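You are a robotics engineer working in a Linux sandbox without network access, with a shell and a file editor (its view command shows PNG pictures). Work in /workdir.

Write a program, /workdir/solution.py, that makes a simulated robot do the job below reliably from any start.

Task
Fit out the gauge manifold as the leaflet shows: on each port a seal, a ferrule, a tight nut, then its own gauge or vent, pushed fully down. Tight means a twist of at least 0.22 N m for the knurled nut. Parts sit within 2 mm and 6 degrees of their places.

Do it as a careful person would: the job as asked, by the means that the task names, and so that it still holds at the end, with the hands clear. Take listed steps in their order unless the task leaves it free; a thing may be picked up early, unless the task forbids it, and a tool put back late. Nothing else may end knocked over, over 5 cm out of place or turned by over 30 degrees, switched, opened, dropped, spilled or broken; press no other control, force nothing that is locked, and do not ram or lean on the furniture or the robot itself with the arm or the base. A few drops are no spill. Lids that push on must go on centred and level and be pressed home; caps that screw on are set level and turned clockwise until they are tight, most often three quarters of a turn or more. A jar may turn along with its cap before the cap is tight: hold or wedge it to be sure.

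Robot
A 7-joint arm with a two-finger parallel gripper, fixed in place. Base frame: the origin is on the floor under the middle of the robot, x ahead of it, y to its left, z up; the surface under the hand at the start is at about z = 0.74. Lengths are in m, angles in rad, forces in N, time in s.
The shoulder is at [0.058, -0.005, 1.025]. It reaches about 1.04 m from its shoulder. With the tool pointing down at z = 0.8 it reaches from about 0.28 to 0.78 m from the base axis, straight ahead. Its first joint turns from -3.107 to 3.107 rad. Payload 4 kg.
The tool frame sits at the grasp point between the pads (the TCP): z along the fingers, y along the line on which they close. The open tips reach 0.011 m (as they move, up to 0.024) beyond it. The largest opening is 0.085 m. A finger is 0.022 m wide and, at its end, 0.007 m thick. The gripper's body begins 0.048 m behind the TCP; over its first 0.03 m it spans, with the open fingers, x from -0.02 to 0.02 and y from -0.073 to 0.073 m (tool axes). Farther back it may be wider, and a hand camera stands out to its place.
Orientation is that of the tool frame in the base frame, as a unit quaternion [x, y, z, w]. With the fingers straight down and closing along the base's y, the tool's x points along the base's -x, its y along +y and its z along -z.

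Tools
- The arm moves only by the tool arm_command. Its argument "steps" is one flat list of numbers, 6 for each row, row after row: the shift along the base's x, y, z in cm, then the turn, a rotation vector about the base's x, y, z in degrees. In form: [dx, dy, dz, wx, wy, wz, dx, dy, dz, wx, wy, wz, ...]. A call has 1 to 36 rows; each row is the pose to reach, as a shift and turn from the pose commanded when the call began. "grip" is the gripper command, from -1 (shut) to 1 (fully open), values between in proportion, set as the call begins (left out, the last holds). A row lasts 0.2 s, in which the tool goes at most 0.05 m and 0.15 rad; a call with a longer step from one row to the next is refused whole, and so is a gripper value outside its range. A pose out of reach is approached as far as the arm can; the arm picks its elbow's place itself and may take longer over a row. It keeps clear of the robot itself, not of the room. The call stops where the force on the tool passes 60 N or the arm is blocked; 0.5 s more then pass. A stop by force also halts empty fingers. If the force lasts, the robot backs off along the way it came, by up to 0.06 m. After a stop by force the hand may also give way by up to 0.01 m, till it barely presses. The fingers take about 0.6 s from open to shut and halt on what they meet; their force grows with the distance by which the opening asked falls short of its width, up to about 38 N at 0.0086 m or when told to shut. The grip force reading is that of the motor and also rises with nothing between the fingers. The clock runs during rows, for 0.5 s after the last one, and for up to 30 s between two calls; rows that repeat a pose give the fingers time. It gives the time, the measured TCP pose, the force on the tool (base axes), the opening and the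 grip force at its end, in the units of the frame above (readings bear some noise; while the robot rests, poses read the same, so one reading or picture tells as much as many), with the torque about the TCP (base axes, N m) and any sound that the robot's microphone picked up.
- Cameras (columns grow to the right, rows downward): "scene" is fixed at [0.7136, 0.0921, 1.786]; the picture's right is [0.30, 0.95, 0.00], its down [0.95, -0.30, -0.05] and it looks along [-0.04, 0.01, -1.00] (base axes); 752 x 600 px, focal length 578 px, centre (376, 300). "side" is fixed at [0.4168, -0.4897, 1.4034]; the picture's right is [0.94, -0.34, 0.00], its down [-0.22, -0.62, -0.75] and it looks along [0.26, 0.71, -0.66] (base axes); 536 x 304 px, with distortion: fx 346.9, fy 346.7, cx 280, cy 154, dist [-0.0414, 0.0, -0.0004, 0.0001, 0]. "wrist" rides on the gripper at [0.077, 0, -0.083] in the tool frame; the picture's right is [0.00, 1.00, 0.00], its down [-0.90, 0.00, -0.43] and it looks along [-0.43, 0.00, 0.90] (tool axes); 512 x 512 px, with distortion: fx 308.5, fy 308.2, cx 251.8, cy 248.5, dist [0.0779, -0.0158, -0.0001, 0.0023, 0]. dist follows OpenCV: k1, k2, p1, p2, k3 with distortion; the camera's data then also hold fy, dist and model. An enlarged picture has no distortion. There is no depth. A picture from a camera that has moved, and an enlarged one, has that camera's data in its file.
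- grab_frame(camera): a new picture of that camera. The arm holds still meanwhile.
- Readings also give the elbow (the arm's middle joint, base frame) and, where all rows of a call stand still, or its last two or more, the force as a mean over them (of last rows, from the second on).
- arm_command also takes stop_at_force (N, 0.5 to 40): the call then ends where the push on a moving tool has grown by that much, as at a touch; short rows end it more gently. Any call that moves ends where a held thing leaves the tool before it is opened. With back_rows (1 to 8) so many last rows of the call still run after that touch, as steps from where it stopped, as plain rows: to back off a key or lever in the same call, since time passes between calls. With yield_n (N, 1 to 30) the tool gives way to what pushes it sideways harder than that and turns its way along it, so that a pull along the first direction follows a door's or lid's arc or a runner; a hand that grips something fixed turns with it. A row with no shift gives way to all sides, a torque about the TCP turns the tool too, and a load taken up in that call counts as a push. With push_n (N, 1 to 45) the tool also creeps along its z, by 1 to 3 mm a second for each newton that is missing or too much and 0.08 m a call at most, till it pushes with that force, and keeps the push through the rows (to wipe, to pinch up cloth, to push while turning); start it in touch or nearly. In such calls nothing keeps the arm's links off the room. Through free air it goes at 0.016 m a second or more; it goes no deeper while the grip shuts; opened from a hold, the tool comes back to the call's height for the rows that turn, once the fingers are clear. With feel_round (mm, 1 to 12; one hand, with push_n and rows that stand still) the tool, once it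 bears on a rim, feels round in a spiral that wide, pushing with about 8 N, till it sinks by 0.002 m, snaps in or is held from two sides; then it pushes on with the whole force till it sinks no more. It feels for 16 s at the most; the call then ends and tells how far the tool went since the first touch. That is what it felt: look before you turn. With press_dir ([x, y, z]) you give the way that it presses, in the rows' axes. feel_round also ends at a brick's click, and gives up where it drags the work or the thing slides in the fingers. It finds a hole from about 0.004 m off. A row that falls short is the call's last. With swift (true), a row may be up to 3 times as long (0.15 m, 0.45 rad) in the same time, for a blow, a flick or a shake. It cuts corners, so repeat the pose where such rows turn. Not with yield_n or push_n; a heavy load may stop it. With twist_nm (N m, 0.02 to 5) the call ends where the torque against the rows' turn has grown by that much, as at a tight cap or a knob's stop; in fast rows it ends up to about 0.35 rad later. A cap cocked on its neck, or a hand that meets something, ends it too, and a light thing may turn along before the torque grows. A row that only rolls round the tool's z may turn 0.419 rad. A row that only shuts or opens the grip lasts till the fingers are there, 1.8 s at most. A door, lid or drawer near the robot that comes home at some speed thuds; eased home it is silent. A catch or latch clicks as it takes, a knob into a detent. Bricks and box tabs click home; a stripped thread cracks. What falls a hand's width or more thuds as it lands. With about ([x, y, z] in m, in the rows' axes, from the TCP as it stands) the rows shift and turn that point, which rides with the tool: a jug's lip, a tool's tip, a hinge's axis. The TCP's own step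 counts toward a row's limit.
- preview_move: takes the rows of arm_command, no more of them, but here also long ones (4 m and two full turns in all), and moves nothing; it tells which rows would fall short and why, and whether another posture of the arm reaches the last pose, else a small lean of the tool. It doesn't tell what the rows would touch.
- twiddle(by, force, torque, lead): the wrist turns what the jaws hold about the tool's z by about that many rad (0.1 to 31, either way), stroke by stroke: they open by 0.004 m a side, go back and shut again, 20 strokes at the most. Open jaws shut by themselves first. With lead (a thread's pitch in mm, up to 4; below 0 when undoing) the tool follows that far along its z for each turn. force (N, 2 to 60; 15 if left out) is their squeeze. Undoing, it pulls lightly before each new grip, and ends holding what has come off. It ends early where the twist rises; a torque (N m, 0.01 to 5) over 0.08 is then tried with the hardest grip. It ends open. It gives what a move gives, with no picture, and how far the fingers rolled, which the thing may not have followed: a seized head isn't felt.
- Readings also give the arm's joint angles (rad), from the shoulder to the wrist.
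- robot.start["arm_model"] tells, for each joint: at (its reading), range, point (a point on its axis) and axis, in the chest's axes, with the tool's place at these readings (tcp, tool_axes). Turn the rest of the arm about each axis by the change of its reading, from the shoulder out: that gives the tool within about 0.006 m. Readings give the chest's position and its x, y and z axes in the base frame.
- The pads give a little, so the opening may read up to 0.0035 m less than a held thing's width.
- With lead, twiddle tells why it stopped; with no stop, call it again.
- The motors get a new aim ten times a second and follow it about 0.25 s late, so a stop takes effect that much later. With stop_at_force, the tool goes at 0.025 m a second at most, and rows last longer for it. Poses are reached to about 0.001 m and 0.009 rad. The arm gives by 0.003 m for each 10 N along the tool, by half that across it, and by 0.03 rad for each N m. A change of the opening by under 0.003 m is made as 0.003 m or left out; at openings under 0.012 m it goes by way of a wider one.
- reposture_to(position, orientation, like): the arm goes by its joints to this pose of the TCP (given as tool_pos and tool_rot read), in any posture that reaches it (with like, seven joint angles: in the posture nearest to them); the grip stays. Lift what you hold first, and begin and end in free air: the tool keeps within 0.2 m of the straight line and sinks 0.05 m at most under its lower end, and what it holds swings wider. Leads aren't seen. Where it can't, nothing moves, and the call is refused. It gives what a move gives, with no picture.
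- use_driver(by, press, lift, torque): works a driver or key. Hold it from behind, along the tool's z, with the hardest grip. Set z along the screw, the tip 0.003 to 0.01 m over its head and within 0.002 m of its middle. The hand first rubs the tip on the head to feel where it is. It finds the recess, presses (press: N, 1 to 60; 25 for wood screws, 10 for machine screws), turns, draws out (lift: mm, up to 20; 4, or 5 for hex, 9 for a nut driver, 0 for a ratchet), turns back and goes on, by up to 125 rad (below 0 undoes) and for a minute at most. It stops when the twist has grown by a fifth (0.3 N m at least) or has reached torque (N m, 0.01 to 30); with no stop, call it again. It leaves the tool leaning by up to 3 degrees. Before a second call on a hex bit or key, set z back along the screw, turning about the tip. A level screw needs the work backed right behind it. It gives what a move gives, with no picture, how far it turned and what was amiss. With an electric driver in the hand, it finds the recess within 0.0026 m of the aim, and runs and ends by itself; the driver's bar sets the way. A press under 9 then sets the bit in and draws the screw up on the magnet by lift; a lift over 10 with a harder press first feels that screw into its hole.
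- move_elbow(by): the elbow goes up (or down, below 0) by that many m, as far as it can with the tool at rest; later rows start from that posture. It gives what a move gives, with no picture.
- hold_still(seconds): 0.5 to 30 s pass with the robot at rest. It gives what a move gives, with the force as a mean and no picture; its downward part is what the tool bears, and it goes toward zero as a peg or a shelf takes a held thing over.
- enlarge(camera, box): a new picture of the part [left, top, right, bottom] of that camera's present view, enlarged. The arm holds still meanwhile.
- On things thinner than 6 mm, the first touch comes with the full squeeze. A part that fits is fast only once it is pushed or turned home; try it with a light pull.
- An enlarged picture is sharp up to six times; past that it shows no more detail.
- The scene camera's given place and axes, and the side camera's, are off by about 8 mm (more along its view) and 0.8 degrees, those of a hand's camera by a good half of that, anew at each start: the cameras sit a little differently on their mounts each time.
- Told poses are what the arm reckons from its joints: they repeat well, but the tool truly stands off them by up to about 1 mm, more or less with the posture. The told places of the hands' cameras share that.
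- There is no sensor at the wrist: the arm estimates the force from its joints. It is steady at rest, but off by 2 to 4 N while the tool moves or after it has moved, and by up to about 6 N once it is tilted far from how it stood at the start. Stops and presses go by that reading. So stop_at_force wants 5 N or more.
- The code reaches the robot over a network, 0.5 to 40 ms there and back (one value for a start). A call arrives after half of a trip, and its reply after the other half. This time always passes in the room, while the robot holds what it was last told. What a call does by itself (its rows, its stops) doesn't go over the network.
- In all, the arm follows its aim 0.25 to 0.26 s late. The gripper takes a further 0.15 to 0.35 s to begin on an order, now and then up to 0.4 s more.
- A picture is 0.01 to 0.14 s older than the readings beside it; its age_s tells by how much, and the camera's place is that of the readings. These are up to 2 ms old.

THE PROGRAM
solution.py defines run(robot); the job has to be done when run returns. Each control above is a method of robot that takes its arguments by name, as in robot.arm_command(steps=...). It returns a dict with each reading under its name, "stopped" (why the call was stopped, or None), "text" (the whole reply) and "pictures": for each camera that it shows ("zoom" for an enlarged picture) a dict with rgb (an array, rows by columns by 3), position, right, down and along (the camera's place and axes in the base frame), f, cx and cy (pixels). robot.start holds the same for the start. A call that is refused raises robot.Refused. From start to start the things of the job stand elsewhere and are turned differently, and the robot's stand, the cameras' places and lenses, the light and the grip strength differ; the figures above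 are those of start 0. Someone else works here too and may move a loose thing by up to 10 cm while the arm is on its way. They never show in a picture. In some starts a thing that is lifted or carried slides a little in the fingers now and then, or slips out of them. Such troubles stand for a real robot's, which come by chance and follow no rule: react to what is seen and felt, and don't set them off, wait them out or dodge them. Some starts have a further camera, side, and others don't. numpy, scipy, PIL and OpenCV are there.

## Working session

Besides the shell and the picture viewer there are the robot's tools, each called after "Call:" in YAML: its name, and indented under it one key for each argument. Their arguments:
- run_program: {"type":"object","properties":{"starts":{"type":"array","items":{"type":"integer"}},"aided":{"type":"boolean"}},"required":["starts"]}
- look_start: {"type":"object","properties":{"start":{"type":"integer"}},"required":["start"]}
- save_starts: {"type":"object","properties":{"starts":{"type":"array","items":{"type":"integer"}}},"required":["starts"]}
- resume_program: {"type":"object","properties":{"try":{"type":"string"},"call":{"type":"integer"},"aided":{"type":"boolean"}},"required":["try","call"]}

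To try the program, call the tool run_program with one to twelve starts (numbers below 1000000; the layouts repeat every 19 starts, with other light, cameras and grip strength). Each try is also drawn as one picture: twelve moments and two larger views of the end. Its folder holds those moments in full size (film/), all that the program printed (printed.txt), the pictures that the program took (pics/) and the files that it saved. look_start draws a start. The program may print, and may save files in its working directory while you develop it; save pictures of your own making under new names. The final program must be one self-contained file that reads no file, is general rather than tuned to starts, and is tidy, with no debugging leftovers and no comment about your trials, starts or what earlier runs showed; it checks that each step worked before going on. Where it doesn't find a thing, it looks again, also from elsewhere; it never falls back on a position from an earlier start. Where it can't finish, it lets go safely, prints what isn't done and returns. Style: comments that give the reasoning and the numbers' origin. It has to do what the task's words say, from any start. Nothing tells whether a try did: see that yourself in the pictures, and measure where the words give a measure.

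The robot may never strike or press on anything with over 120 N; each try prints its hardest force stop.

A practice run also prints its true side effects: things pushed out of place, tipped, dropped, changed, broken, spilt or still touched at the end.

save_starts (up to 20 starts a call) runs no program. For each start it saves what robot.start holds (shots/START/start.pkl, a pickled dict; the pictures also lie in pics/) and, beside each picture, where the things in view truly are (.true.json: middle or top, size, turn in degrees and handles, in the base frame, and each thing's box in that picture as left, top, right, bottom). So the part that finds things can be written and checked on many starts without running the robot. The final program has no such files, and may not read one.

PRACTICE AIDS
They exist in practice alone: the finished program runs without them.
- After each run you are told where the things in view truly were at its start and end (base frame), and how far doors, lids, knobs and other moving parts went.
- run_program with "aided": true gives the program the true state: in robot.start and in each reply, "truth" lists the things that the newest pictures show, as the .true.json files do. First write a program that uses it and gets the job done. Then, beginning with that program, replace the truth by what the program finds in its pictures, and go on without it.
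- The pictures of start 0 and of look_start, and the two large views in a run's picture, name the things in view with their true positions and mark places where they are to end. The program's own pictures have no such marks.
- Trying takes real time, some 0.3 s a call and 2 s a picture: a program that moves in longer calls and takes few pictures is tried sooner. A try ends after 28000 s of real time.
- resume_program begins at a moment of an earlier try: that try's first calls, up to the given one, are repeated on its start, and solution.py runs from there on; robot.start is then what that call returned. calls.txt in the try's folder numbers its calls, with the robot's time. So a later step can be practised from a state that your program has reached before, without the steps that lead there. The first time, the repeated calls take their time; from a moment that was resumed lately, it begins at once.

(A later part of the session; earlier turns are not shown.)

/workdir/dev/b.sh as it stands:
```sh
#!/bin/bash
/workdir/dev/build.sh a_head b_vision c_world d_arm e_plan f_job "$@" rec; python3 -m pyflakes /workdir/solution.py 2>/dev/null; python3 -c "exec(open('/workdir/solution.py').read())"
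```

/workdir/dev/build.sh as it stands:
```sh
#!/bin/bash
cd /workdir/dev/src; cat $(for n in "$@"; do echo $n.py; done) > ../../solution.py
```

```bash
cd /workdir; sed -n 430,860p dev/src/f_job.py
```

```text
        log('short', (arm.pose.p[2] - goal.p[2]) * 1000) #DEV
        allowed = (20 if gauge else 2.2) * MM
        if self.holding() and arm.pose.p[2] - goal.p[2] > allowed:
            arm.feel_round(3 * MM, 10)
            log('feel', (arm.pose.p - goal.p) * 1000, arm.reply['stopped']) #DEV
        if not self.holding() or arm.pose.p[2] - goal.p[2] > allowed or gap(arm.pose.p, goal.p) > 5 * MM:
            raise Trouble(f"the {self.held.name} does not go in")

    def put(self, port):
        """Sets the held part on the port."""
        shape = self.held
        seat = self.seat(shape, port)
        self.look_over(self.approach(seat, [port]).hover)
        self.check_hold()
        seat = seat.shifted(self.port_offset(port))
        seat = seat.shifted(globals().get('OFFSET', np.zeros(3)) @ self.arm.pose.R.T) #DEV
        approach = self.approach(seat, [port])
        self.come_down(approach)
        if shape is SEAL:
            self.descend(approach.goal)
        else:
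            self.press_in(approach.goal)
        self.bench.fitted[port].append(shape)
        self.let_go()

    def set_aside(self, seat):
        """Sets the held part down on the mat."""
        self.travel(self.approach(seat, []).hover)
        self.check_hold()
        approach = self.approach(seat, [])
        self.come_down(approach)
        self.descend(approach.goal.shifted(-UP * MM))
        self.bench.things.append(Thing(self.held, seat))
        self.let_go()

    def free_hand(self):
        """Sets down what the hand holds, wherever there is room; a little high if the tips stand out."""
        for high, lying in itertools.product((0, 4 * MM, 10 * MM), (False, True)[:1 + (self.held in GAUGES)]):
            for seat in (seat.shifted(UP * high) for seat in self.bench.free_seats(self.held, lying)):
                if best_approach(self.bench, Thing(self.held, seat), self.hold, [], self.arm.pose):
                    return self.set_aside(seat)
        raise Trouble(f"there is no room to set the {self.held.name} down")

    def move_aside(self, thing, useful=lambda moved: True):
        """Moves a part to free mat, standing if it can be; tells whether there was a useful place."""
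        for lying in (False, True)[:1 + (not thing.upright)]:
            for seat in self.bench.free_seats(thing.shape, lying):
                if (gap(seat.p, thing.pose.p) > 0.03 and best_plan(self.bench, [thing], seat, [], self.arm.pose)
                        and useful(Thing(thing.shape, seat))):
                    log('set aside', thing.shape.name, thing.middle, seat.p, lying) #DEV
                    self.take(thing.shape, seat, near=thing.middle)
                    self.set_aside(seat)
                    return True

    def make_room(self, works, around):
        """Moves aside the one loose thing near these points without which `works(ignore)` holds."""
        def distance(thing):
            return min(gap(thing.middle, point) for point in around)

        near = sorted((thing for thing in self.bench.things if MM < distance(thing) < 0.2), key=distance)
        return any(works([thing]) and self.move_aside(thing) for thing in near)

    # ---- rings that have fallen

    def tries_at(self, point):
        return sum(gap(point, other) < 0.02 for other in self.in_vain)

    def examine(self, thing):
        """Looks straight down on a ring that is askew; gives it as it lies, and whether it is upended."""
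        arm, bench, shape = self.arm, self.bench, thing.shape
        bench.things.remove(thing)
        self.view_from(thing.middle, 0.19, 0, 20)
        strays = [stray for stray in bench.strays(arm.look(thing.middle, 0.06), shape)
                  if gap(stray.middle, thing.middle) < 0.04]
        thing = min(strays, key=lambda stray: gap(stray.middle, thing.middle), default=thing)
        if shape is NUT and not thing.steep:   # on the board or on a port it has no patch of its own, but edges
            view = arm.look(thing.middle, 0.04)
            if upended(view, thing.pose):
                return thing, True
            strays = strays or fit_shape(view, NUT, thing.pose, sideways(0.6 * MM, 10))[1] > CLEAR
        if not strays:
            self.in_vain.append(thing.middle)
            raise Trouble(f"there is no {shape.name} where one seemed to be")
        return thing, False

    def plan_righting(self, thing, flip, ignore=()):
        """A low and steep grasp, if need be 7 mm off the ring's middle, away from what it leans on.
        Gives the plan and the place where the ring is to go, or nothing."""
        offsets = circle(7 * MM, n=12)
        away = offsets[self.bench.clearance((thing.pose(UP * 0.01) + offsets)[:, None], ignore=ignore).argmax()]
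        seats = self.bench.free_seats(thing.shape, lying=flip)[:8 if flip else 2]
        options = []
        for rise, offset, seat in itertools.product(np.arange(0, 16, 2) * MM, (0 * away, away), seats):
            cost = 0.5 * rise / MM + offset.any()
            if all(cost + 0.3 < total for total, *_ in options):
                shifted = replace(thing, pose=thing.pose.shifted(UP * rise + offset))
                plan = best_plan(self.bench, [shifted], seat, ignore, self.arm.pose)
                options += [(cost + plan.cost, plan, seat)] if plan else []
                log('righting', thing.shape.name, thing.pose.p, 'steep', thing.steep, 'flip', flip, 'rise', rise * 1000, offset, 'tilt', plan.tilt / DEG, plan.higher, 'seat', seat.p, options[-1][0]) if plan else 0 #DEV
        return min(options, key=lambda option: option[0], default=())[1:]

    def right(self, thing):
        """Does one thing towards laying a fallen ring flat on free mat. A grasp that has failed is
        followed by a drag, and the other way about; after eight failures the ring is given up."""
        bench, shape = self.bench, thing.shape
        thing, flip = self.examine(thing)
        tries = self.tries_at(thing.middle)
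        if tries >= 8:
            raise NoRoom(f"the fallen {shape.name} can't be got at")
        choice = self.plan_righting(thing, flip)
        low = thing.pose.p[2] < bench.table + 8 * MM   # on the mat or a bracket, it has no way to fall
        drag = low and (tries % 2 or not choice) and best_drag(bench, thing)
        self.in_vain.append(thing.middle)
        if choice and not drag and self.pinch(thing, choice[0]):
            self.in_vain.pop()
            return self.lay_flat(choice[1], flip)
        if drag:
            self.drag(*drag)
            return self.find_again(shape, thing.middle + drag[1])
        bench.things.append(thing)
        if not choice and not self.make_room(lambda ignore: self.plan_righting(thing, flip, [thing, *ignore]),
                                             [thing.middle]):
            raise NoRoom(f"there is no room to take the fallen {shape.name}")

    def pinch(self, thing, plan):
        """Takes a ring as it lies, by its faces or across; tells whether the fingers have a proper hold."""
        arm, shape = self.arm, thing.shape
        self.travel(plan.pick.hover, grip=arm.grip_value(open_width(shape)))
        self.come_down(plan.pick)
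        # The tips feel for what it lies on; but open, they would pass a port's rim and shut on the port.
        on_port = gap(thing.middle, np.array(self.bench.ports)).min() < PORT.radius
        self.descend(plan.pick.goal.shifted(-UP * (0 if on_port else 3.5 * MM)), slow=8 * MM)
        if MM < arm.grip(0) < shape.height + 2 * MM or -1.7 * MM < arm.width - shut_width(shape) < 5 * MM:
            self.held, self.hold = shape, plan.thing.pose.inverse() * plan.pick.goal
        else:
            log('pinch FAILED', arm.width) #DEV
            arm.grip(open_width(shape))
        log('pinch', arm.width, arm.reply['gripper_force'], np.array(arm.reply['ft_force'])) #DEV
        self.withdraw()
        return self.held is not None

    def lay_flat(self, seat, flip):
        """Sets the pinched ring on free mat. One that is held by its faces then stands on its side,
        and is pushed over; an upended nut is stood on its side for that."""
        arm, shape = self.arm, self.held
        by_faces = arm.width < shape.height + 2 * MM
        approach = self.approach(seat, [])
        self.travel(approach.hover)
        self.come_down(approach)
        self.descend(approach.goal, slow=0.02)
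        arm.move(arm.pose.shifted(UP * MM))   # pressed on the table, a ring on its side shoots off when let go
        middle, faces = seat(UP * shape.height / 2), arm.pose.R[:, 1]
        self.let_go()
        if flip or by_faces:
            self.topple(shape, middle, faces if by_faces else seat.axis)
        self.find_again(shape, middle)

    def drag(self, approach, shift):
        """Lowers the hooked tips till they bear, and draws them along; eased off, or a seal would shoot out."""
        log('drag', approach.goal.p, shift, approach.cost, approach.room) #DEV
        self.travel(approach.hover, grip=-1)
        self.come_down(approach)
        self.descend(approach.goal.shifted(-UP * 2 * MM), slow=0.012)
        above = approach.above.shifted(shift)
        self.retreat = [above, raised(above, self.spheres(), self.bench.table + CRUISE)]
        start = self.arm.pose.shifted(UP * 0.5 * MM)
        self.arm.follow([start, *rows_between(start, start.shifted(shift), straight, 5 * MM)], stop_at_force=20)
        log('dragged', (self.arm.pose.p - approach.goal.p - shift) * 1000, self.arm.reply['ft_force'], self.arm.reply['stopped']) #DEV
        self.withdraw()

    def find_again(self, shape, point):
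        """Looks where a ring has just been left; if it does not show there lying flat, it is still askew."""
        self.look_about(point)
        if all(gap(other.middle, point) > 0.06 for other in self.bench.loose(shape)):
            self.bench.things.append(Thing(shape, Pose.level([*point[:2], self.bench.table]), askew=True))

    def topple(self, shape, middle, way):
        """Pushes a ring that stands on its side over that way, at three quarters of its height."""
        behind = np.append(middle[:2] - 0.03 * way[:2], self.bench.table + 1.5 * shape.radius + tip_length(0))
        start = Pose(behind, attitude(bearing(middle)))
        self.travel(start.shifted(UP * 0.03), grip=-1)
        if not self.descend(start):
            self.arm.move(start.shifted(way * 0.04), 0.006)

    # ---- checking a port

    def inspect(self, shape, port):
        """Looks down on the port; tells whether the part is home there. A ring that lies askew
        counts as loose again."""
        bench = self.bench
        home = Pose.level(bench.ports[port] + UP * SEAT[shape])
        self.view_from(home(UP * shape.height), 0.19, 0, 20)
        view = self.arm.look(home(UP * shape.height), 0.04)
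        pose = find_on_port(view, shape, home)
        dbg(view, shape, pose or home, 1.0, home) #DEV
        log('inspect', shape.name, pose and (pose.p - home.p) * 1000) #DEV
        if pose and shape in GAUGES:
            return self.push_down(np.append(pose.p[:2], home.p[2] + shape.height))
        wrong_way_up = pose and shape is NUT and upended(view, pose)
        if pose and np.linalg.norm(pose.p - home.p) < 1.5 * MM and not wrong_way_up:
            return True
        print(f"Port {port + 1}, {shape.name}: not in its place")
        bench.fitted[port].remove(shape)
        if pose:
            on_rim = Pose.level(np.append(pose.p[:2], bench.ports[port][2] + PORT.height + MM))
            bench.things.append(Thing(shape, on_rim, askew=shape is SEAL or wrong_way_up))
        return False

    def push_down(self, top):
        """Pushes on a gauge; tells whether the fingers bear where its top should be."""
        height = self.bear_on(top, bearing(top))
        log('push', height * 1000) #DEV
        if height > 2 * MM:
            self.arm.feel_round(2 * MM, 30)
            height = self.arm.pose.p[2] - tip_length(0) - top[2]
            log('push felt', height * 1000, self.arm.reply['stopped']) #DEV
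        self.withdraw()
        return abs(height) < 2 * MM

    # ---- the nuts

    def screw(self, stroke, angle):
        """Rolls the fingers round the nut by at least so many degrees, stroke by stroke."""
        arm = self.arm
        every = 4 if stroke[0].axis[2] < -0.999 else 1   # a row that only rolls may turn 24 degrees
        forth = [pose.shifted(-UP * PITCH * i * STROKE_STEP / 360) for i, pose in enumerate(stroke)]
        for _ in range(0, angle, (len(stroke) - 1) * STROKE_STEP):
            arm.grip(0)
            self.expect_free(arm.follow(forth[::every] + forth[-1:]))
            log('stroke', (len(stroke) - 1) * STROKE_STEP, 'M', arm.reply["moment"][2], 'w', arm.width, arm.reply['gripper_force'], np.array(arm.reply['ft_force'])) #DEV
            arm.grip(open_width(NUT))
            self.expect_free(arm.follow(stroke[::-every] + stroke[:1]))

    def nut_height(self, home):
        """How far the nut stands over its place; the camera sees it at a slant between the fingers."""
        view = self.arm.look(home(UP * NUT.height), 0.034)
        pose, score = fit_shape(view, NUT, home, [slide(UP, 0.5 * MM, 16), slide(self.arm.pose.R[:, 1], 0.4 * MM, 3)])
        log('nut height', (pose.p - home.p) * 1000, score, [(t['centre'][2], t['yaw']) for t in REC.last.get('truth') or [] if 'nut' in t['name'] and gap(np.array(t['centre']), home.p) < 0.01]) #DEV
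        dbg(view, NUT, pose, 1.0, home) #DEV
        if score < CLEAR:
            raise Trouble("the nut is not on its port")
        return pose.p[2] - home.p[2]

    def tighten(self, port):
        """The nut runs down by 4.5 mm in four turns. The twist that the arm reads is too noisy to
        stop by, but under the hardest grip the pads slip only at 0.3 to 0.6 N m. So the nut is
        tight when it is down and 400 degrees more, worth 1.5 mm, have hardly sunk it."""
        arm, bench = self.arm, self.bench
        home = Pose.level(bench.ports[port] + UP * NUT_HOME)
        stroke = nut_stroke(bench, home.p, [port])
        if stroke is None:
            self.make_room(lambda ignore: nut_stroke(bench, home.p, [port, *ignore]), [home.p])
            return False
        above = stroke[0].shifted(UP * straight_rise(NUT))
        hover = raised(above, self.spheres(), bench.table + CRUISE + 0.01)
        self.travel(hover, grip=arm.grip_value(open_width(NUT)))
        self.come_down(Approach(0, hover, above, stroke[0]))
        self.expect_free(self.descend(stroke[0], slow=0, force=12))
        heights = [self.nut_height(home)]
        for angle in (1600, 400, 400, 400, 400):
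            self.screw(stroke, angle)
            heights.append(self.nut_height(home))
            stalled = heights[-2] - heights[-1] < 0.6 * MM
            if stalled:
                break
        self.withdraw()
        log('tight', stalled and (heights[-1] < 3 * MM or heights[0] - heights[-1] > 3 * MM)) #DEV
        # The arm's own error can put all heights out by 2 mm.
        return stalled and (heights[-1] < 3 * MM or heights[0] - heights[-1] > 3 * MM)

    # ---- the whole

    def recover(self, set_down):
        """After trouble: gets clear, and looks what has become of things round about."""
        arm = self.arm
        if self.held and not self.holding():
            self.bench.slipped[self.held] = arm.pose.p
            arm.grip(max(arm.width + 6 * MM, open_width(self.held)))
            self.held = None
        if self.retreat:
            with suppress(Trouble):
                self.withdraw()
        self.unwind(joints=range(7))
        if self.held and set_down:
            self.free_hand()
        if not self.held:
            self.look_about(arm.pose.p)

    def fetch(self, shape, port):
        """Takes the part for a port, or else does one thing that leads up to that."""
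        bench, seat = self.bench, self.seat(shape, port)
        if len(bench.missing()) > self.missing or not bench.loose(shape):
            self.search()
        for thing in bench.things:
            if thing.askew:
                return self.right(thing)
        if not bench.loose(shape):
            raise Lost(f"no loose {shape.name} is to be seen")
        things = bench.loose(shape)
        on_rim = any(gap(thing.middle, seat.p) < 0.02 for thing in things)   # then it has to be that one
        with suppress(NoRoom):
            return self.take(shape, seat, [port], near=seat.p if on_rim else None)
        for thing in things:   # it, or what seems to be in its way, may have been misjudged or moved
            self.look_about(thing.middle)
        things = bench.loose(shape)

        def plan(candidates, ignore):
            return best_plan(bench, candidates, seat, [port, *ignore], self.arm.pose)

        if (not things or plan(things, [])
                or self.make_room(lambda ignore: plan(things, ignore), [seat.p, *(thing.middle for thing in things)])
                or any(self.move_aside(thing, lambda moved: plan([moved], [thing])) for thing in things)):
            return
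        if shape in RINGS:
            return self.doubt(things[0])
        if things[0].upright or not self.move_aside(things[0]):
            self.doubt(things[0])
            raise NoRoom(f"there is no room to take the {shape.name}")

    def fit_part(self, shape, port):
        """One try at fitting a part; tells whether it is home."""
        bench = self.bench
        if self.held and (self.held is not shape or shape in bench.fitted[port]):
            self.free_hand()
        if self.held is None:
            # A part that has slipped out and is nowhere to be seen may have fallen onto the port.
            if shape not in bench.fitted[port] and shape in bench.missing():
                bench.fitted[port].append(shape)
            if shape in bench.fitted[port] and self.inspect(shape, port):
                return True
            if shape not in bench.fitted[port]:
                self.fetch(shape, port)
        if self.held:
            self.put(port)
            return self.inspect(shape, port)

    def do(self, step, port):
        """Tries a step till it has worked, if those before it on this port have."""
        earlier = STEPS[port][:STEPS[port].index(step)]
        due = (step, port) not in self.done and all((other, port) in self.done for other in earlier)
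        if not due or self.arm.time > PATIENCE:
            return
        log('=====', getattr(step, 'name', step), port); checkpoint(self) #DEV
        dead_ends = 0
        for tries in range(4 if step is TIGHTEN else 12):
            try:
                if self.tighten(port) if step is TIGHTEN else self.fit_part(step, port):
                    return self.done.add((step, port))
            except (Trouble, self.robot.Refused) as trouble:
                log('TROUBLE', trouble) #DEV
                print(f"Port {port + 1}, {name_of(step)}: {trouble}")
                # A part that twice fails to go in is set down, to be taken afresh.
                with suppress(Trouble, self.robot.Refused):
                    self.recover(set_down=tries % 2 or isinstance(trouble, NoRoom))
                dead_ends += isinstance(trouble, (Lost, NoRoom))
                if dead_ends == 3:
                    return

    def clear_ports(self):
        """A gauge that stands hard by a port would hinder the nut, and be boxed in by the other gauges."""
        for thing in [thing for shape in GAUGES for thing in self.bench.loose(shape) if thing.upright]:
            if gap(thing.middle, np.array(self.bench.ports)).min() < thing.shape.radius + 35 * MM:
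                try:
                    self.move_aside(thing)
                except (Trouble, self.robot.Refused) as trouble:
                    print(f"Setting the {thing.shape.name} aside: {trouble}")
                    self.recover(set_down=True)

    def next_gauge(self, ports):
        """First goes a gauge that the others would box in once they are fitted. Else the easiest
        does, which clears the way for the others."""
        def cost(bench, port):
            things = bench.loose(GAUGES[port])
            plan = things and best_plan(bench, things, self.seat(GAUGES[port], port), [port], self.arm.pose)
            return plan.cost if plan else np.inf

        def boxed_in(port):
            full = copy(self.bench)
            full.fitted, full.things = [[NUT, gauge] for gauge in GAUGES], full.loose(GAUGES[port])
            return cost(full, port) == np.inf

        return min(ports, key=lambda port: cost(self.bench, port) - 100 * boxed_in(port))

    def fit_out(self):
        ports = list(range(len(GAUGES)))
        for port in reversed(ports):   # the farthest from their board first: no seal then passes over another
            self.do(SEAL, port)
        for port in ports:
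            self.do(FERRULE, port)
        self.clear_ports()
        for port, step in itertools.product(ports, (NUT, TIGHTEN)):
            self.do(step, port)
        while ports:
            port = self.next_gauge(ports)
            ports.remove(port)
            self.do(GAUGES[port], port)

    def work(self):
        if self.bench is None: #DEV1
            self.find_bench()
            if not any(self.calibrate() for _ in range(3)):
                raise Trouble("the ports are not seen clearly")
            self.survey()
            self.search()
        for _ in range(2):   # a step that has failed may work once others have cleared the way
            self.fit_out()

    def leave(self):
        """Empties the hand and takes it well clear."""
        if self.held:
            self.recover(set_down=True)
        if self.bench:
            self.travel(raised(self.arm.pose, self.spheres(), self.bench.table + 0.25))


def run(robot):
    fitter = Fitter(robot)
    if 'STATE' in globals(): restore(fitter) #DEV
    for stage in (fitter.work, fitter.leave):
        try:
            stage()
        except Exception as trouble:   # whatever it is, the hand still has to let go
            print("Stopped:", repr(trouble))
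            _tb.print_exc() #DEV
    for port, steps in enumerate(STEPS):
        left = [name_of(step) for step in steps if (step, port) not in fitter.done]
        if left:
            print(f"Not done on port {port + 1} from the end cap:", ", ".join(left))
```

```bash
cd /workdir; ls runs | tail -30; cat runs/095_start1049/printed.txt; head -5 runs/095_start1049/calls.txt; dev/b.sh && echo built
```

```text
094_start245
094_start246
094_start247
094_start248
095_start1048
095_start1049
095_start1050
095_start1051
095_start1052
095_start1053
095_start1054
095_start1055
095_start1056
095_start1057
095_start1058
095_start1059
096_start249
096_start250
096_start251
096_start252
096_start253
096_start254
096_start255
096_start256
097_start253
097_start257
097_start258
097_start259
097_start260
097_start261
Port 3, nut: the nut does not lie as it seemed to
1 7.7 s reposture_to
2 7.7 s enlarge
3 9.7 s arm_command
4 9.7 s enlarge
5 9.7 s enlarge
built
```

Call:
run_program:
  starts: [1049,1054,1048]
  aided: true

```text
start 1049: the program ran to its end; ended at 1015 s after 496 calls; force stops 0; side effects: none; picture: runs/098_start1049/film.png
truly, at the start (base frame, m): rubber seal middle [0.579, -0.179, 0.757], turned -79.0 degrees; brass ferrule middle [0.411, 0.183, 0.745], turned 1.0 degrees; thermal gauge middle [0.39, 0.252, 0.794], turned -89.0 degrees; rubber seal middle [0.568, -0.12, 0.757], turned -79.0 degrees; brass ferrule middle [0.688, 0.05, 0.745], turned -10.0 degrees; thermocouple gauge middle [0.471, 0.528, 0.793], turned 74.0 degrees; rubber seal middle [0.52, -0.19, 0.757], turned -79.0 degrees; brass ferrule middle [0.354, 0.002, 0.745], turned -81.0 degrees; cold cathode gauge middle [0.56, 0.429, 0.795], turned 167.0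 degrees; rubber seal middle [0.509, -0.131, 0.757], turned -79.0 degrees; brass ferrule middle [0.436, 0.056, 0.745], turned -11.0 degrees; vent fitting middle [0.491, 0.051, 0.786], turned -114.0 degrees; knurled nut middle [0.424, -0.111, 0.749], turned -78.0 degrees; knurled nut middle [0.682, -0.07, 0.749], turned -85.0 degrees; knurled nut middle [0.489, 0.174, 0.749], turned 139.0 degrees; knurled nut middle [0.479, -0.036, 0.749], turned -76.0 degrees
truly, at the end (base frame, m): thermal gauge middle [0.585, 0.23, 0.85], turned -109.0 degrees; brass ferrule middle [0.585, -0.01, 0.817], turned -20.0 degrees; thermocouple gauge middle [0.585, 0.15, 0.849], turned 81.0 degrees; brass ferrule middle [0.585, 0.15, 0.817], turned -80.0 degrees; cold cathode gauge middle [0.585, 0.07, 0.851], turned 168.0 degrees; brass ferrule middle [0.585, 0.23, 0.817], turned -11.0 degrees; vent fitting middle [0.585, -0.01, 0.842], turned -115.0 degrees; knurled nut middle [0.585, 0.23, 0.817], turned -89.0 degrees; knurled nut middle [0.585, 0.07, 0.817], turned -92.0 degrees; knurled nut middle [0.585, -0.01, 0.817], turned 108.0 degrees; knurled nut middle [0.585, 0.15, 0.817], turned -99.0 degrees; leaflet middle [0.844, 0.127, 0.873], turned -89.0 degrees; gauge holder middle [0.535, 0.346, 0.754], turned -89.0 degrees; seal board middle [0.544, -0.155, 0.747], turned -79.0 degrees
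calls 496 wall 1294

start 1054: the program ran to its end; ended at 1104 s after 526 calls; force stops 0; side effects: none; picture: runs/098_start1054/film.png
truly, at the start (base frame, m): rubber seal middle [0.732, -0.23, 0.757], turned -77.0 degrees; brass ferrule middle [0.6, 0.011, 0.745], turned -89.0 degrees; thermal gauge middle [0.693, 0.35, 0.794], turned -173.0 degrees; rubber seal middle [0.719, -0.171, 0.757], turned -77.0 degrees; brass ferrule middle [0.754, 0.297, 0.745], turned 123.0 degrees; thermocouple gauge middle [0.493, 0.288, 0.793], turned -170.0 degrees; rubber seal middle [0.674, -0.243, 0.757], turned -77.0 degrees; brass ferrule middle [0.768, 0.156, 0.745], turned -41.0 degrees; cold cathode gauge middle [0.869, 0.441, 0.795], turned -90.0 degrees; rubber seal middle [0.66, -0.185, 0.757], turned -77.0 degrees; brass ferrule middle [0.631, 0.287, 0.745], turned -85.0 degrees; vent fitting middle [0.599, 0.372, 0.786], turned 10.0 degrees; knurled nut middle [0.546, 0.016, 0.749], turned 11.0 degrees; knurled nut middle [0.507, -0.142, 0.749], turned 40.0 degrees; knurled nut middle [0.562, -0.058, 0.749], turned 20.0 degrees; knurled nut middle [0.755, -0.064, 0.749], turned -35.0 degrees
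truly, at the end (base frame, m): rubber seal middle [0.685, 0.07, 0.81], turned -81.0 degrees; brass ferrule middle [0.685, -0.01, 0.817], turned -90.0 degrees; thermal gauge middle [0.685, 0.23, 0.85], turned -173.0 degrees; rubber seal middle [0.685, 0.15, 0.81], turned -80.0 degrees; brass ferrule middle [0.685, 0.229, 0.817], turned 72.0 degrees; thermocouple gauge middle [0.685, 0.15, 0.849], turned 170.0 degrees; rubber seal middle [0.685, -0.01, 0.81], turned -81.0 degrees; brass ferrule middle [0.685, 0.07, 0.817], turned -42.0 degrees; cold cathode gauge middle [0.685, 0.07, 0.851], turned -38.0 degrees; rubber seal middle [0.685, 0.23, 0.81], turned -81.0 degrees; brass ferrule middle [0.685, 0.15, 0.817], turned -138.0 degrees; vent fitting middle [0.685, -0.01, 0.842], turned 8.0 degrees; knurled nut middle [0.685, -0.01, 0.817], turned -7.0 degrees; knurled nut middle [0.685, 0.23, 0.817], turned 5.0 degrees; knurled nut middle [0.685, 0.15, 0.817], turned -12.0 degrees; knurled nut middle [0.685, 0.07, 0.817], turned -58.0 degrees
Port 1, ferrule: the ferrule does not lie as it seemed to
Port 2, cold cathode gauge: the cold cathode gauge has slipped out
Port 2, cold cathode gauge: not in its place
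calls 526 wall 1352

start 1048: the program ran to its end; ended at 1030 s after 494 calls; force stops 0; side effects: none; picture: runs/098_start1048/film.png
truly, at the start (base frame, m): rubber seal middle [0.357, -0.568, 0.757], turned -114.0 degrees; brass ferrule middle [0.44, -0.596, 0.745], turned -49.0 degrees; thermal gauge middle [0.844, -0.1, 0.794], turned 40.0 degrees; rubber seal middle [0.381, -0.514, 0.757], turned -114.0 degrees; brass ferrule middle [0.663, -0.26, 0.745], turned -14.0 degrees; thermocouple gauge middle [0.506, -0.257, 0.793], turned -128.0 degrees; rubber seal middle [0.302, -0.544, 0.757], turned -114.0 degrees; brass ferrule middle [0.503, -0.17, 0.745], turned 84.0 degrees; cold cathode gauge middle [0.614, -0.118, 0.795], turned -138.0 degrees; rubber seal middle [0.326, -0.489, 0.757], turned -114.0 degrees; brass ferrule middle [0.677, 0.014, 0.745], turned 135.0 degrees; vent fitting middle [0.6, -0.395, 0.786], turned -26.0 degrees; knurled nut middle [0.475, -0.321, 0.749], turned 120.0 degrees; knurled nut middle [0.403, -0.253, 0.749], turned -31.0 degrees; knurled nut middle [0.344, -0.369, 0.749], turned 110.0 degrees; knurled nut middle [0.256, -0.398, 0.749], turned -4.0 degrees
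truly, at the end (base frame, m): brass ferrule middle [0.499, -0.4, 0.817], turned -17.0 degrees; thermal gauge middle [0.612, -0.286, 0.85], turned 20.0 degrees; brass ferrule middle [0.612, -0.286, 0.817], turned -54.0 degrees; thermocouple gauge middle [0.555, -0.343, 0.849], turned -128.0 degrees; brass ferrule middle [0.442, -0.456, 0.817], turned 85.0 degrees; cold cathode gauge middle [0.499, -0.399, 0.851], turned -148.0 degrees; brass ferrule middle [0.555, -0.343, 0.817], turned 137.0 degrees; vent fitting middle [0.442, -0.456, 0.842], turned -26.0 degrees; knurled nut middle [0.499, -0.399, 0.817], turned 106.0 degrees; knurled nut middle [0.612, -0.286, 0.817], turned -42.0 degrees; knurled nut middle [0.442, -0.456, 0.817], turned 92.0 degrees; knurled nut middle [0.555, -0.343, 0.817], turned -23.0 degrees; gauge holder middle [0.746, -0.166, 0.754], turned -135.0 degrees; leaflet middle [0.671, -0.588, 0.873], turned -141.0 degrees
calls 494 wall 1304
```

```bash
cd /workdir; for s in 1049 1054 1048; do echo == $s; grep -n -E "TROUBLE|measure nut|measure ferr" runs/098_start$s/log.txt | cut -c1-200; done
```

```text
== 1049
88:[109] measure ferrule [0.6872 0.0497 0.7403] [-0.2656 -0.0937  0.    ] 2.663 
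103:[126] measure ferrule [0.4108 0.1827 0.7403] [-1.4375  0.2187  0.    ] 3.19 
118:[143] measure ferrule [0.3539 0.0017 0.7403] [-2.0938  0.1875  0.    ] 3.331 
135:[160] measure ferrule [0.4353 0.0562 0.7403] [-0.875  -0.3594  0.    ] 3.725 
151:[179] measure nut [0.4879 0.1734 0.7403] [-1.3125 -0.1875  0.    ] 2.536 
184:[239] measure nut [ 0.6819 -0.0702  0.7403] [-0.7812  0.1875  0.    ] 2.681 
217:[299] measure nut [ 0.4792 -0.0359  0.7403] [-1.1719 -0.6719  0.    ] 2.906 
250:[359] measure nut [ 0.4241 -0.1116  0.7403] [-1.3594  0.5469  0.    ] 2.797 
== 1054
90:[111] measure ferrule [0.6034 0.0112 0.7404] [ 3.5312 -1.0625  0.    ] 0.05865 
91:[111] TROUBLE the ferrule does not lie as it seemed to
98:[118] measure ferrule [ 0.6128 -0.07    0.7404] [-1.25   -0.0625  0.    ] 2.896 
113:[135] measure ferrule [0.7665 0.1571 0.7404] [-0.7969  0.4062  0.    ] 2.556 
128:[152] measure ferrule [0.6293 0.2872 0.7404] [-0.4063 -1.      0.    ] 3.968 
143:[169] measure ferrule [0.7526 0.298  0.7404] [ 0.0156 -0.5625  0.    ] 2.94 
158:[186] measure nut [0.5444 0.0175 0.7404] [-1.0312  0.0781  0.    ] 2.834 
191:[246] measure nut [ 0.7538 -0.0625  0.7404] [-1.2344 -0.5     0.    ] 2.78 
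224:[306] measure nut [ 0.5604 -0.057   0.7404] [-1.4688  0.5156  0.    ] 2.81 
257:[366] measure nut [ 0.5063 -0.1406  0.7404] [-1.5    -0.2031  0.    ] 2.688 
355:[491] TROUBLE the cold cathode gauge has slipped out
== 1048
88:[109] measure ferrule [ 0.5028 -0.1689  0.7405] [-0.5     1.0313  0.    ] 3.099 
103:[126] measure ferrule [ 0.4399 -0.5949  0.7405] [0.0156 1.0938 0.    ] 3.547 
118:[143] measure ferrule [0.6769 0.015  0.7405] [-0.5156  0.7188  0.    ] 2.904 
133:[160] measure ferrule [ 0.6627 -0.2592  0.7405] [-0.5781 -0.8437  0.    ] 3.462 
148:[177] measure nut [ 0.3436 -0.3683  0.7405] [-1.375  0.75   0.   ] 3.165 
182:[237] measure nut [ 0.4748 -0.3195  0.7405] [1.0625 0.4688 0.    ] 3.187 
215:[297] measure nut [ 0.2559 -0.3969  0.7405] [-0.7969  1.5     0.    ] 3.242 
248:[357] measure nut [ 0.4027 -0.2522  0.7405] [-0.7969  0.9844  0.    ] 3.064 
```

```bash
cd /workdir; cat dev/src/b_vision.py
```

```text
# ------------------------------------------------------------------------------------ vision

MAT_RGB = np.array([68, 130, 142])   # the teal mat in plain light; it serves as the grey card
CLEAR = 1.0                          # edge scores: 1.3 to 6 on a part, up to 0.6 beside it
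SURE = 0.8                           # colour scores: a standing gauge matches a lying one by up to 0.75


class View:
    """A picture and its camera. `mount` corrects the camera's told place: a shift and a turn in
    its own axes. `gain` carries a colour balance over to a picture that shows little mat."""

    def __init__(self, picture, mount=np.zeros(6), gain=None):
        self.f = picture["f"]
        self.centre = np.array([picture["cx"], picture["cy"]]) - 0.5
        self.rgb = np.ascontiguousarray(picture["rgb"])
        u, _, vt = np.linalg.svd(np.array([picture["right"], picture["down"], picture["along"]]).T)
        self.told = Pose(np.array(picture["position"]), u @ vt)
        self.camera = self.told * Pose(mount[:3], turn(mount[3:]))
        self.unseen = np.zeros(self.rgb.shape[:2], np.uint8)
        self.gain = self.balance() if gain is None else gain
        self.shares = {}

    def pixels(self, points):
        q = self.camera.local(points)
        return self.centre + self.f * q[..., :2] / np.maximum(q[..., 2:], MM)

    def on_plane(self, pixel, z):
        ray = self.camera.R @ np.append((np.asarray(pixel) - self.centre) / self.f, 1)
        return self.camera.p + ray * (z - self.camera.p[2]) / min(ray[2], -1e-6)

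    def sample(self, image, points, beyond=0):
        at = self.pixels(points).astype(np.float32)
        rows = at.reshape(-1, at.shape[-2], 2)
        values = cv2.remap(image, rows, None, cv2.INTER_LINEAR, borderValue=beyond)
        return values.reshape(at.shape[:-1] + image.shape[2:])

    def cover(self, corners):
        """Marks what lies behind the convex body with these corners as unseen."""
        at = np.clip(self.pixels(corners), -2e4, 2e4).astype(np.int32)
        cv2.fillConvexPoly(self.unseen, cv2.convexHull(at), 1)
        self.shares.clear()

    def sees(self, points):
        return self.sample(self.unseen, np.atleast_2d(points), beyond=1) == 0

    def overlooks(self, point):
        """At a flatter angle than this, places come out several mm off and standing looks like lying."""
        return unit(self.camera.p - point)[2] > 0.55

    def balance(self):
        h, s, v = cv2.split(cv2.cvtColor(self.rgb.astype(np.float32), cv2.COLOR_RGB2HSV))
        mat = (h > 165) & (h < 205) & (s > 0.3) & (v > 60)
        return MAT_RGB / np.median(self.rgb[mat], 0) if mat.mean() > 0.02 else np.ones(3)

    @cached_property
    def even(self):
        return cv2.GaussianBlur((self.rgb * self.gain).astype(np.float32), (0, 0), 0.6)

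    @cached_property
    def colours(self):
        """The colour class of each pixel, by hue (degrees), saturation and brightness."""
        h, s, v = cv2.split(cv2.cvtColor(self.even, cv2.COLOR_RGB2HSV))
        tinted = (s > 0.3) & (s * v > 20)
        return np.select([tinted & ((h < 14) | (h > 340)), tinted & (h > 22) & (h < 68),
                          tinted & (h > 95) & (h < 168), tinted & (h >= 168) & (h < 207),
                          tinted & (h >= 207) & (h < 245), tinted, v > 118],
                         [RED, YELLOW, GREEN, MAT, BLUE, OTHER, WHITE], DARK).astype(np.uint8)

    def share(self, colour, points):
        """How far the picture has this colour at each point, from 0 to 1."""
        if colour not in self.shares:
            mask = (self.colours == colour) & (self.unseen == 0)
            self.shares[colour] = cv2.GaussianBlur(mask.astype(np.float32), (0, 0), 1.0)
        return self.sample(self.shares[colour], points)

    def amid_mat(self, point):
        """The parts lie on the mat. Beyond it stand other things, which may look like them."""
        return self.share(MAT, point + circle(0.05)).mean() > 0.1

    def blobs(self, colour, z, least):
        """Middles, on the plane at z, of patches of this colour of at least that area (m^2)."""
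        mask = ((self.colours == colour) & (self.unseen == 0)).astype(np.uint8)
        _, _, stats, middles = cv2.connectedComponentsWithStats(mask)
        found = []
        for area, middle in zip(stats[1:, cv2.CC_STAT_AREA], middles[1:]):
            at = self.on_plane(middle, z)
            if area > 8 and least < area * (self.camera.local(at)[2] / self.f) ** 2 < 0.005:
                found.append(at)
        return found

    @cached_property
    def slopes(self):
        """Squared slopes (xx, xy, yy) summed over the colours, so that any contrast is an edge."""
        smooth = cv2.GaussianBlur(self.rgb.astype(np.float32), (0, 0), 1.2)
        gy, gx = np.gradient(smooth, axis=(0, 1))
        return np.stack([(gx * gx).sum(2), (gx * gy).sum(2), (gy * gy).sum(2)], 2)


def best_fit(score, points, pose, pivot, ways, finest=1 / 8):
    """Moves `points` of a body at `pose` to where `score` is highest; gives that pose and score.

    `ways` lists (shift, turn about pivot, count): a step and how many of them are tried either
    way. The best of that grid is then polished with ever smaller steps."""
    steps = np.array([np.append(shift, rotvec) for shift, rotvec, _ in ways])
    arms = (pose(points) - pivot).astype(np.float32)

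    def best_of(trials):
        scores = []
        for chunk in np.array_split(trials @ steps, 1 + len(trials) * len(points) // 300000):
            turned = arms @ turn(chunk[:, 3:]).transpose(0, 2, 1)
            scores.append(score(turned + pivot + chunk[:, None, :3]))
        scores = np.concatenate(scores)
        return trials[scores.argmax()], scores.max()

    x, value = best_of(lattice(*[range(-count, count + 1) for _, _, count in ways]))
    around, size = lattice(*[(0, -1, 1)] * len(ways)), 0.5
    for _ in range(40):
        better, value = best_of(x + size * around)
        size /= 2 if np.array_equal(better, x) else 1
        x = better
        if size < finest:
            break
    return pose.turned((x @ steps)[3:], pivot).shifted((x @ steps)[:3]), value


def slide(direction, step, count):
    return direction * step, np.zeros(3), count


def swing(axis, step, count):
    return np.zeros(3), axis * step, count


def fit_colours(views, pattern, pose, pivot, ways):
    """Fits a pattern, a list of (points, colour, weight); the score is a mean over the views."""
    ends = np.cumsum([len(points) for points, _, _ in pattern])

    def score(trials):
        groups = np.split(trials, ends[:-1], axis=1)
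        return sum(weight * view.share(colour, group).mean(1) for view in views
                   for group, (_, colour, weight) in zip(groups, pattern)) / len(views)

    return best_fit(score, np.vstack([points for points, _, _ in pattern]), pose, pivot, ways)


def fit_edges(view, edges, pose, pivot, ways):
    """Fits edges, given as points and directions. An edge scores by the root of the slope across
    it less that along it: strong contrasts don't dominate, and texture counts for nothing."""
    points, directions = edges
    seen = view.sees(pose(points))
    if seen.sum() < 30:
        return pose, 0.0
    points, directions = points[seen], directions[seen]
    tx, ty = unit(view.pixels(pose(points + directions * MM)) - view.pixels(pose(points))).T
    across = np.stack([ty * ty, -2 * tx * ty, tx * tx], 1).astype(np.float32)
    along = np.stack([tx * tx, 2 * tx * ty, ty * ty], 1).astype(np.float32)

    def score(trials):
        slopes = view.sample(view.slopes, trials)
        root = [np.sqrt(np.sqrt(np.abs(np.einsum("knc,nc->kn", slopes, w)))) for w in (across, along)]
        return (root[0] - root[1]).mean(1)

    return best_fit(score, points, pose, pivot, ways, finest=1 / 32)


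def fit_shape(view, shape, pose, ways, stretch=1.0):
    """Fits a part's edges; which of them show is settled anew once it is nearly found."""
    for these in (ways, [(shift, rotvec, 1) for shift, rotvec, _ in ways]):
        points, directions = shape.edges(pose.local(view.camera.p) / stretch)
        pose, score = fit_edges(view, (points * stretch, directions * stretch), pose, pose(points.mean(0)), these)
    return pose, score


def sight_lines(view, point):
    """Two directions across the line of sight to a point, and the one along it."""
    ray = unit(point - view.camera.p)
    up = unit(np.cross(view.camera.R[:, 0], ray))
    return np.cross(ray, up), up, ray


def sideways(step, count):
    return [slide(EAST, step, count), slide(NORTH, step, count)]


def frame_points(half_x, half_y, z, step=8):
    """Points round a rectangle; the arguments are in mm."""
    xs, ys = (np.linspace(-h, h, 2 + int(2 * h / step)) for h in (half_x, half_y))
    return np.vstack([lattice(xs, [-half_y, half_y], [z]), lattice([-half_x, half_x], ys, [z])]) * MM


def on_leaflet(points):
    return points[:, :1] * EAST + points[:, 1:2] * LEAFLET_SLOPE + 0.15 * LEAFLET_SLOPE


# Each pattern has its colour just inside the body's rim, and lacks it just outside.
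MANIFOLD_LOOK = [(frame_points(151, 19, 56), WHITE, 1), (frame_points(159, 27, 56), WHITE, -1),
                 (lattice([-179, -173], [-10, 0, 10], [52]) * MM, YELLOW, 0.3),
                 (lattice([-110, -88, 88, 110], [-58, -45, 45, 58], [6]) * MM, DARK, 0.3)]
RACK_LOOK = [(frame_points(61, 61, 30, 12), DARK, 0.5), (frame_points(25, 25, 30, 12), DARK, 0.5),
             (frame_points(69, 69, 30, 12), DARK, -0.6), (frame_points(85, 85, 0, 16), MAT, 0.3)]
BOARD_LOOK = [(frame_points(51, 51, 3, 12), WHITE, 0.6), (frame_points(10, 10, 3), WHITE, 0.4),
              (frame_points(59, 59, 3, 12), WHITE, -0.6), (frame_points(66, 66, 0, 16), MAT, 0.3)]
LEAFLET_LOOK = [(on_leaflet(frame_points(208, 146, 0, 16)), WHITE, 0.5),
                (on_leaflet(frame_points(218, 156, 0, 16)), WHITE, -0.3),
                (on_leaflet(lattice([-260, -240, -225, -216, 216, 225, 240, 260],
                                    [-140, -110, -80, -50], [0]) * MM), WHITE, -0.3),
                (on_leaflet(lattice(np.linspace(-200, 200, 21), [-144, -130], [0]) * MM), WHITE, 0.5),
                (lattice(np.linspace(-200, 200, 21), [-5, -15], [0]) * MM, MAT, 0.4)]


def on_table(step, count, turn_step, turn_count):
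    return sideways(step, count) + [swing(UP, turn_step, turn_count)]


def find_manifold(view, table):
    """Tries the bar at every heading from each yellow patch that could be its end cap."""
    fits = [fit_colours([view], MANIFOLD_LOOK, Pose.level(cap - END_CAP), cap,
                        on_table(5 * MM, 1, 3 * DEG, 60))
            for cap in view.blobs(YELLOW, table + END_CAP[2], 100e-6) if 0.25 < gap(cap, 0) < 1.1]
    pose, score = max(fits, key=lambda fit: fit[1], default=(None, 0))
    return pose if score > 0.85 else None


def find_square(views, look, near):
    """The rack or the seals' board, within 0.2 m of `near`."""
    pose, _ = fit_colours(views, look, near, near.p, on_table(12 * MM, 17, 15 * DEG, 3))
    return fit_colours(views, look, pose, pose.p, on_table(3 * MM, 2, 3 * DEG, 3))


def fit_ridges(view, board):
    """The board is square; only the edges of its ridges tell which way round it lies."""
    points = lattice(np.linspace(-44, 44, 45), [-35.5, -24.5, 24.5, 35.5], [RIDGE_TOP / MM]) * MM
    fits = [fit_edges(view, (points, np.tile(EAST, (len(points), 1))), board.turned(UP * quarter, board.p),
                      board.p, on_table(MM, 4, 1.5 * DEG, 3)) for quarter in (0, np.pi / 2)]
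    log('ridges', [(round(p.yaw / DEG), round(float(s), 2)) for p, s in fits]) #DEV
    return max(fits, key=lambda fit: fit[1])


def follow_square(view, look, pose):
    """Where the rack or the board is now. It is sought anew only if its old place is in view and bare."""
    if not view.overlooks(pose.p):
        return pose
    if view.share(MAT, pose(frame_points(45, 45, 0))).mean() < 0.1:
        nearby, score = fit_colours([view], look, pose, pose.p, on_table(3 * MM, 2, 3 * DEG, 1))
        return nearby if score > 1 and gap(nearby.p, pose.p) > 3 * MM else pose
    moved, score = find_square([view], look, pose)
    return moved if score > 0.8 else pose


def find_leaflet(views, near):
    return fit_colours(views, LEAFLET_LOOK, near, near.p, on_table(14 * MM, 12, 4 * DEG, 9))


def ring_contrast(view, shape):
    """An image in which this kind of ring is brighter than its hole and than its surroundings,
    and the difference that counts as full."""
    r, g, b = cv2.split(view.even)
    if shape is FERRULE:
        return np.maximum((r + g) / 2 - b, -10), 40   # else black on teal would pass for brass
    if shape is NUT:
        return np.minimum(r, b), 45
    return -(g + b) / 2, 35


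def find_rings(view, shape, foot_z, around, reach, least):
    """Level rings within `reach` of `around`, as (score, foot), the best first. The score is the
    share of 16 spokes along which the ring stands out, so a partly hidden one still counts."""
    step = 1.25 * MM
    count = int(reach / step) + 24
    ticks = np.arange(-count, count + 1) * step
    plane = lattice(around[0] + ticks, around[1] + ticks, [foot_z + shape.height])
    plane = plane.reshape(len(ticks), len(ticks), 3)
    image, full = ring_contrast(view, shape)
    flat = view.sample(np.where(view.unseen > 0, np.float32("nan"), image), plane, beyond=np.nan)
    inner, outer = shape.outline[:, 0].min(), shape.radius

    def at(offset):
        i, j = 24 + np.round(offset[:2] / step).astype(int)
        return flat[i:i + len(ticks) - 48, j:j + len(ticks) - 48]

    score = 0
    for spoke in circle(1, n=16):
        beside = np.maximum(at(spoke * (inner - 3.5 * MM)), at(spoke * (outer + 3.5 * MM)))
        score = score + np.nan_to_num(np.clip((at(spoke * (inner + outer) / 2) - beside) / full, -0.5, 1.5))
    score = cv2.GaussianBlur(score / 16, (0, 0), 0.7)
    found = []
    while score.max() > least and len(found) < 8:
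        i, j = np.unravel_index(score.argmax(), score.shape)
        found.append((score[i, j], plane[i + 24, j + 24] - UP * shape.height))
        cv2.circle(score, (int(j), int(i)), int(1.6 * outer / step), 0, -1)
    return found


def gauge_look(shape, pose, camera):
    """The colour pattern of a gauge: its faces, and a rim round them that lacks its colours. Small
    faces weigh by the root of their size, as it is they that tell standing from lying."""
    eye, up = pose.local(camera), pose.R[2]
    faces, rim = {}, []
    for (r0, z0), (r1, z1), finish in shape.stretches():
        length = np.hypot(r1 - r0, z1 - z0)
        count = max(1, round(length / (4 * MM)))
        for share in (np.arange(count) + 0.5) / count if finish != OTHER else ():
            r = r0 + share * (r1 - r0)
            ring = circle(r, z0 + share * (z1 - z0), max(5, int(1.5 * r / MM)))
            normal = (unit(ring * [1, 1, 0]) * (z1 - z0) - UP * (r1 - r0)) / length
            sight = unit(eye - ring)
            facing = np.sum(normal * sight, 1)
            shows = (facing > 0.35) & ~shape.hides(ring, eye)
            if finish in SHINE:
                shows &= (2 * facing[:, None] * normal - sight) @ up > 0.4
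            else:
                rim += [ring + 3.5 * MM * normal, ring + 7 * MM * normal]
            faces.setdefault(SHINE.get(finish, finish), []).extend(ring[shows])
    faces = {colour: np.array(points) for colour, points in faces.items() if len(points) > 2}
    rim = np.vstack(rim)
    rim = rim[~shape.hides(rim, eye) & ~shape.hides(rim, 2 * rim - eye)]
    rim = rim[::1 + len(rim) // 120]
    total = sum(np.sqrt(len(points)) for points in faces.values())
    return ([(points[::1 + len(points) // 90], colour, np.sqrt(len(points)) / total)
             for colour, points in faces.items()]
            + [(rim, colour, -1.0) for colour in {PAINT[shape], max(faces, key=lambda c: len(faces[c]))}])


def resting(shape, middle, table, lying_towards=None):
    """The pose of a gauge whose head is over `middle`: on its stem, or with its head that way."""
    if lying_towards is None:
        return Pose.level([middle[0], middle[1], table])
    # The vent's knob is too short to lie on, so it rests on knob and stem, head 6 degrees up.
    pitch = 84 * DEG if shape is VENT else 90 * DEG
    R = turn(UP * lying_towards) @ turn(NORTH * pitch)
    return Pose(np.append(middle[:2], table + shape.radius) - R[:, 2] * shape.grip_at, R)


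def fit_gauge(view, shape, pose, step, count):
    ways = sideways(step, count) if pose.axis[2] > 0.7 else on_table(step, count, 8 * DEG, 1)
    return fit_colours([view], gauge_look(shape, pose, view.camera.p), pose, pose(UP * shape.grip_at), ways)


def find_gauge(view, shape, table, allowed):
    """Tries the gauge standing and lying at each patch of its colour; gives (pose, score). Of a
    gauge that is partly hidden, one can't tell whether it stands or lies."""
    def heads(colour, height, least):
        return [head for head in view.blobs(colour, table + height, least)
                if allowed(head) and view.overlooks(head) and view.sees(head + circle(shape.radius + 8 * MM)).all()]

    fits = [fit_gauge(view, shape, resting(shape, head, table), 4 * MM, 5)
            for colour in ([GREEN, DARK] if shape is THERMOCOUPLE else [PAINT[shape]])   # its top is black
            for head in heads(colour, shape.grip_at, 150e-6)]
    fits += [fit_gauge(view, shape, resting(shape, head, table, towards), 5 * MM, 3)
             for head in heads(PAINT[shape], shape.radius, 300e-6) for towards in np.arange(12) * 30 * DEG]
    pose, score = max(fits, key=lambda fit: fit[1], default=(None, 0))
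    if score < 0.3 or view.sees(part_corners(shape, pose)).mean() < 0.85:
        return None, 0
    return fit_gauge(view, shape, pose, 2 * MM, 1)


def right_way_round(view, shape, pose):
    """Off the mat a steel stem is as grey as what it lies on, so its edges tell which way it points."""
    fits = [fit_shape(view, shape, pose.turned(UP * half, pose(UP * shape.grip_at)), on_table(2 * MM, 8, 4 * DEG, 2))
            for half in (0, np.pi)]
    log('way round', [(p(UP * shape.height / 2), round(float(s), 2)) for p, s in fits]) #DEV
    return max(fits, key=lambda fit: fit[1])[0]


def upended(view, pose):
    """Whether a nut there shows its open side."""
    up, down = (fit_shape(view, shape, pose, sideways(0.6 * MM, 10))[1] for shape in (NUT, UPENDED_NUT))
    log('polarity', up, down) #DEV
    return down > max(up, CLEAR)


def ring_patches(view, shape):
    """The rectangle round each whole patch of such a ring's colour: its middle, and half of each side."""
    red, green, blue = cv2.split(view.even)
    if shape is FERRULE:
        mask = view.colours == YELLOW
    elif shape is NUT:   # darker grey is shadow
        mask = np.isin(view.colours, (WHITE, DARK)) & (green > 60)
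    else:   # the seal's brown, about (60, 41, 34), shows only in enlargements
        mask = (red > 1.15 * green) & (red < 2.4 * green) & (blue > 0.6 * green) & (green < 90)
        mask = cv2.medianBlur(mask.astype(np.uint8), 5) > 0
    mask &= cv2.dilate(view.unseen, np.ones((5, 5), np.uint8)) == 0
    contours, _ = cv2.findContours(mask.astype(np.uint8), cv2.RETR_LIST, cv2.CHAIN_APPROX_SIMPLE)
    boxes = [cv2.boxPoints(cv2.minAreaRect(contour)) for contour in contours
             if cv2.contourArea(contour, True) < -25 and 0 < contour.min() and contour.max() < len(mask) - 1]
    return [(box.mean(0), (box[1] - box[0]) / 2, (box[2] - box[1]) / 2) for box in boxes]


def find_on_port(view, shape, home):
    """The pose of such a part on the port, at or near `home`, or None. The rims of a port pass for
    a part's edges, so its colour has to show first; a nut is known by hiding the brass."""
    if shape in GAUGES:   # one that has caught on the seal stands 14 mm high
        pose, score = fit_gauge(view, shape, home.shifted(UP * 7 * MM), 2 * MM, 3)
        log('colour', score) #DEV
        return fit_shape(view, shape, pose, sideways(0.8 * MM, 4) + [slide(UP, 2 * MM, 4)])[0] if score > 0.5 else None
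    if shape is NUT:
        pose, score = fit_shape(view, shape, home, sideways(0.6 * MM, 14))
        brass = view.share(YELLOW, pose(circle(12.5 * MM, NUT.height))).mean()
        return pose if score > CLEAR and brass < 0.2 else None
    if shape is SEAL:   # black against the steel rim: all round the ledge and not in the bore, if it lies flat
        green, middle = view.even[..., 1], home(UP * SEAL.grip_at)
        rim = np.median(view.sample(green, middle + circle(15.6 * MM, 5 * MM)))
        ledge, bore = (view.sample(green, middle + circle(r * MM)) < 0.45 * rim for r in (12, 7.5))
        log('seal', ledge.mean(), bore.mean()) #DEV
        if ledge.mean() > 0.95 and bore.mean() < 0.05:
            return home
        return home.shifted(UP * 6 * MM) if ledge.mean() + bore.mean() > 0.1 else None
    rings = find_rings(view, shape, home.p[2], home.p, 0.016, 0.6)
    return fit_shape(view, shape, Pose.level(rings[0][1]), sideways(0.4 * MM, 4))[0] if rings else None
```

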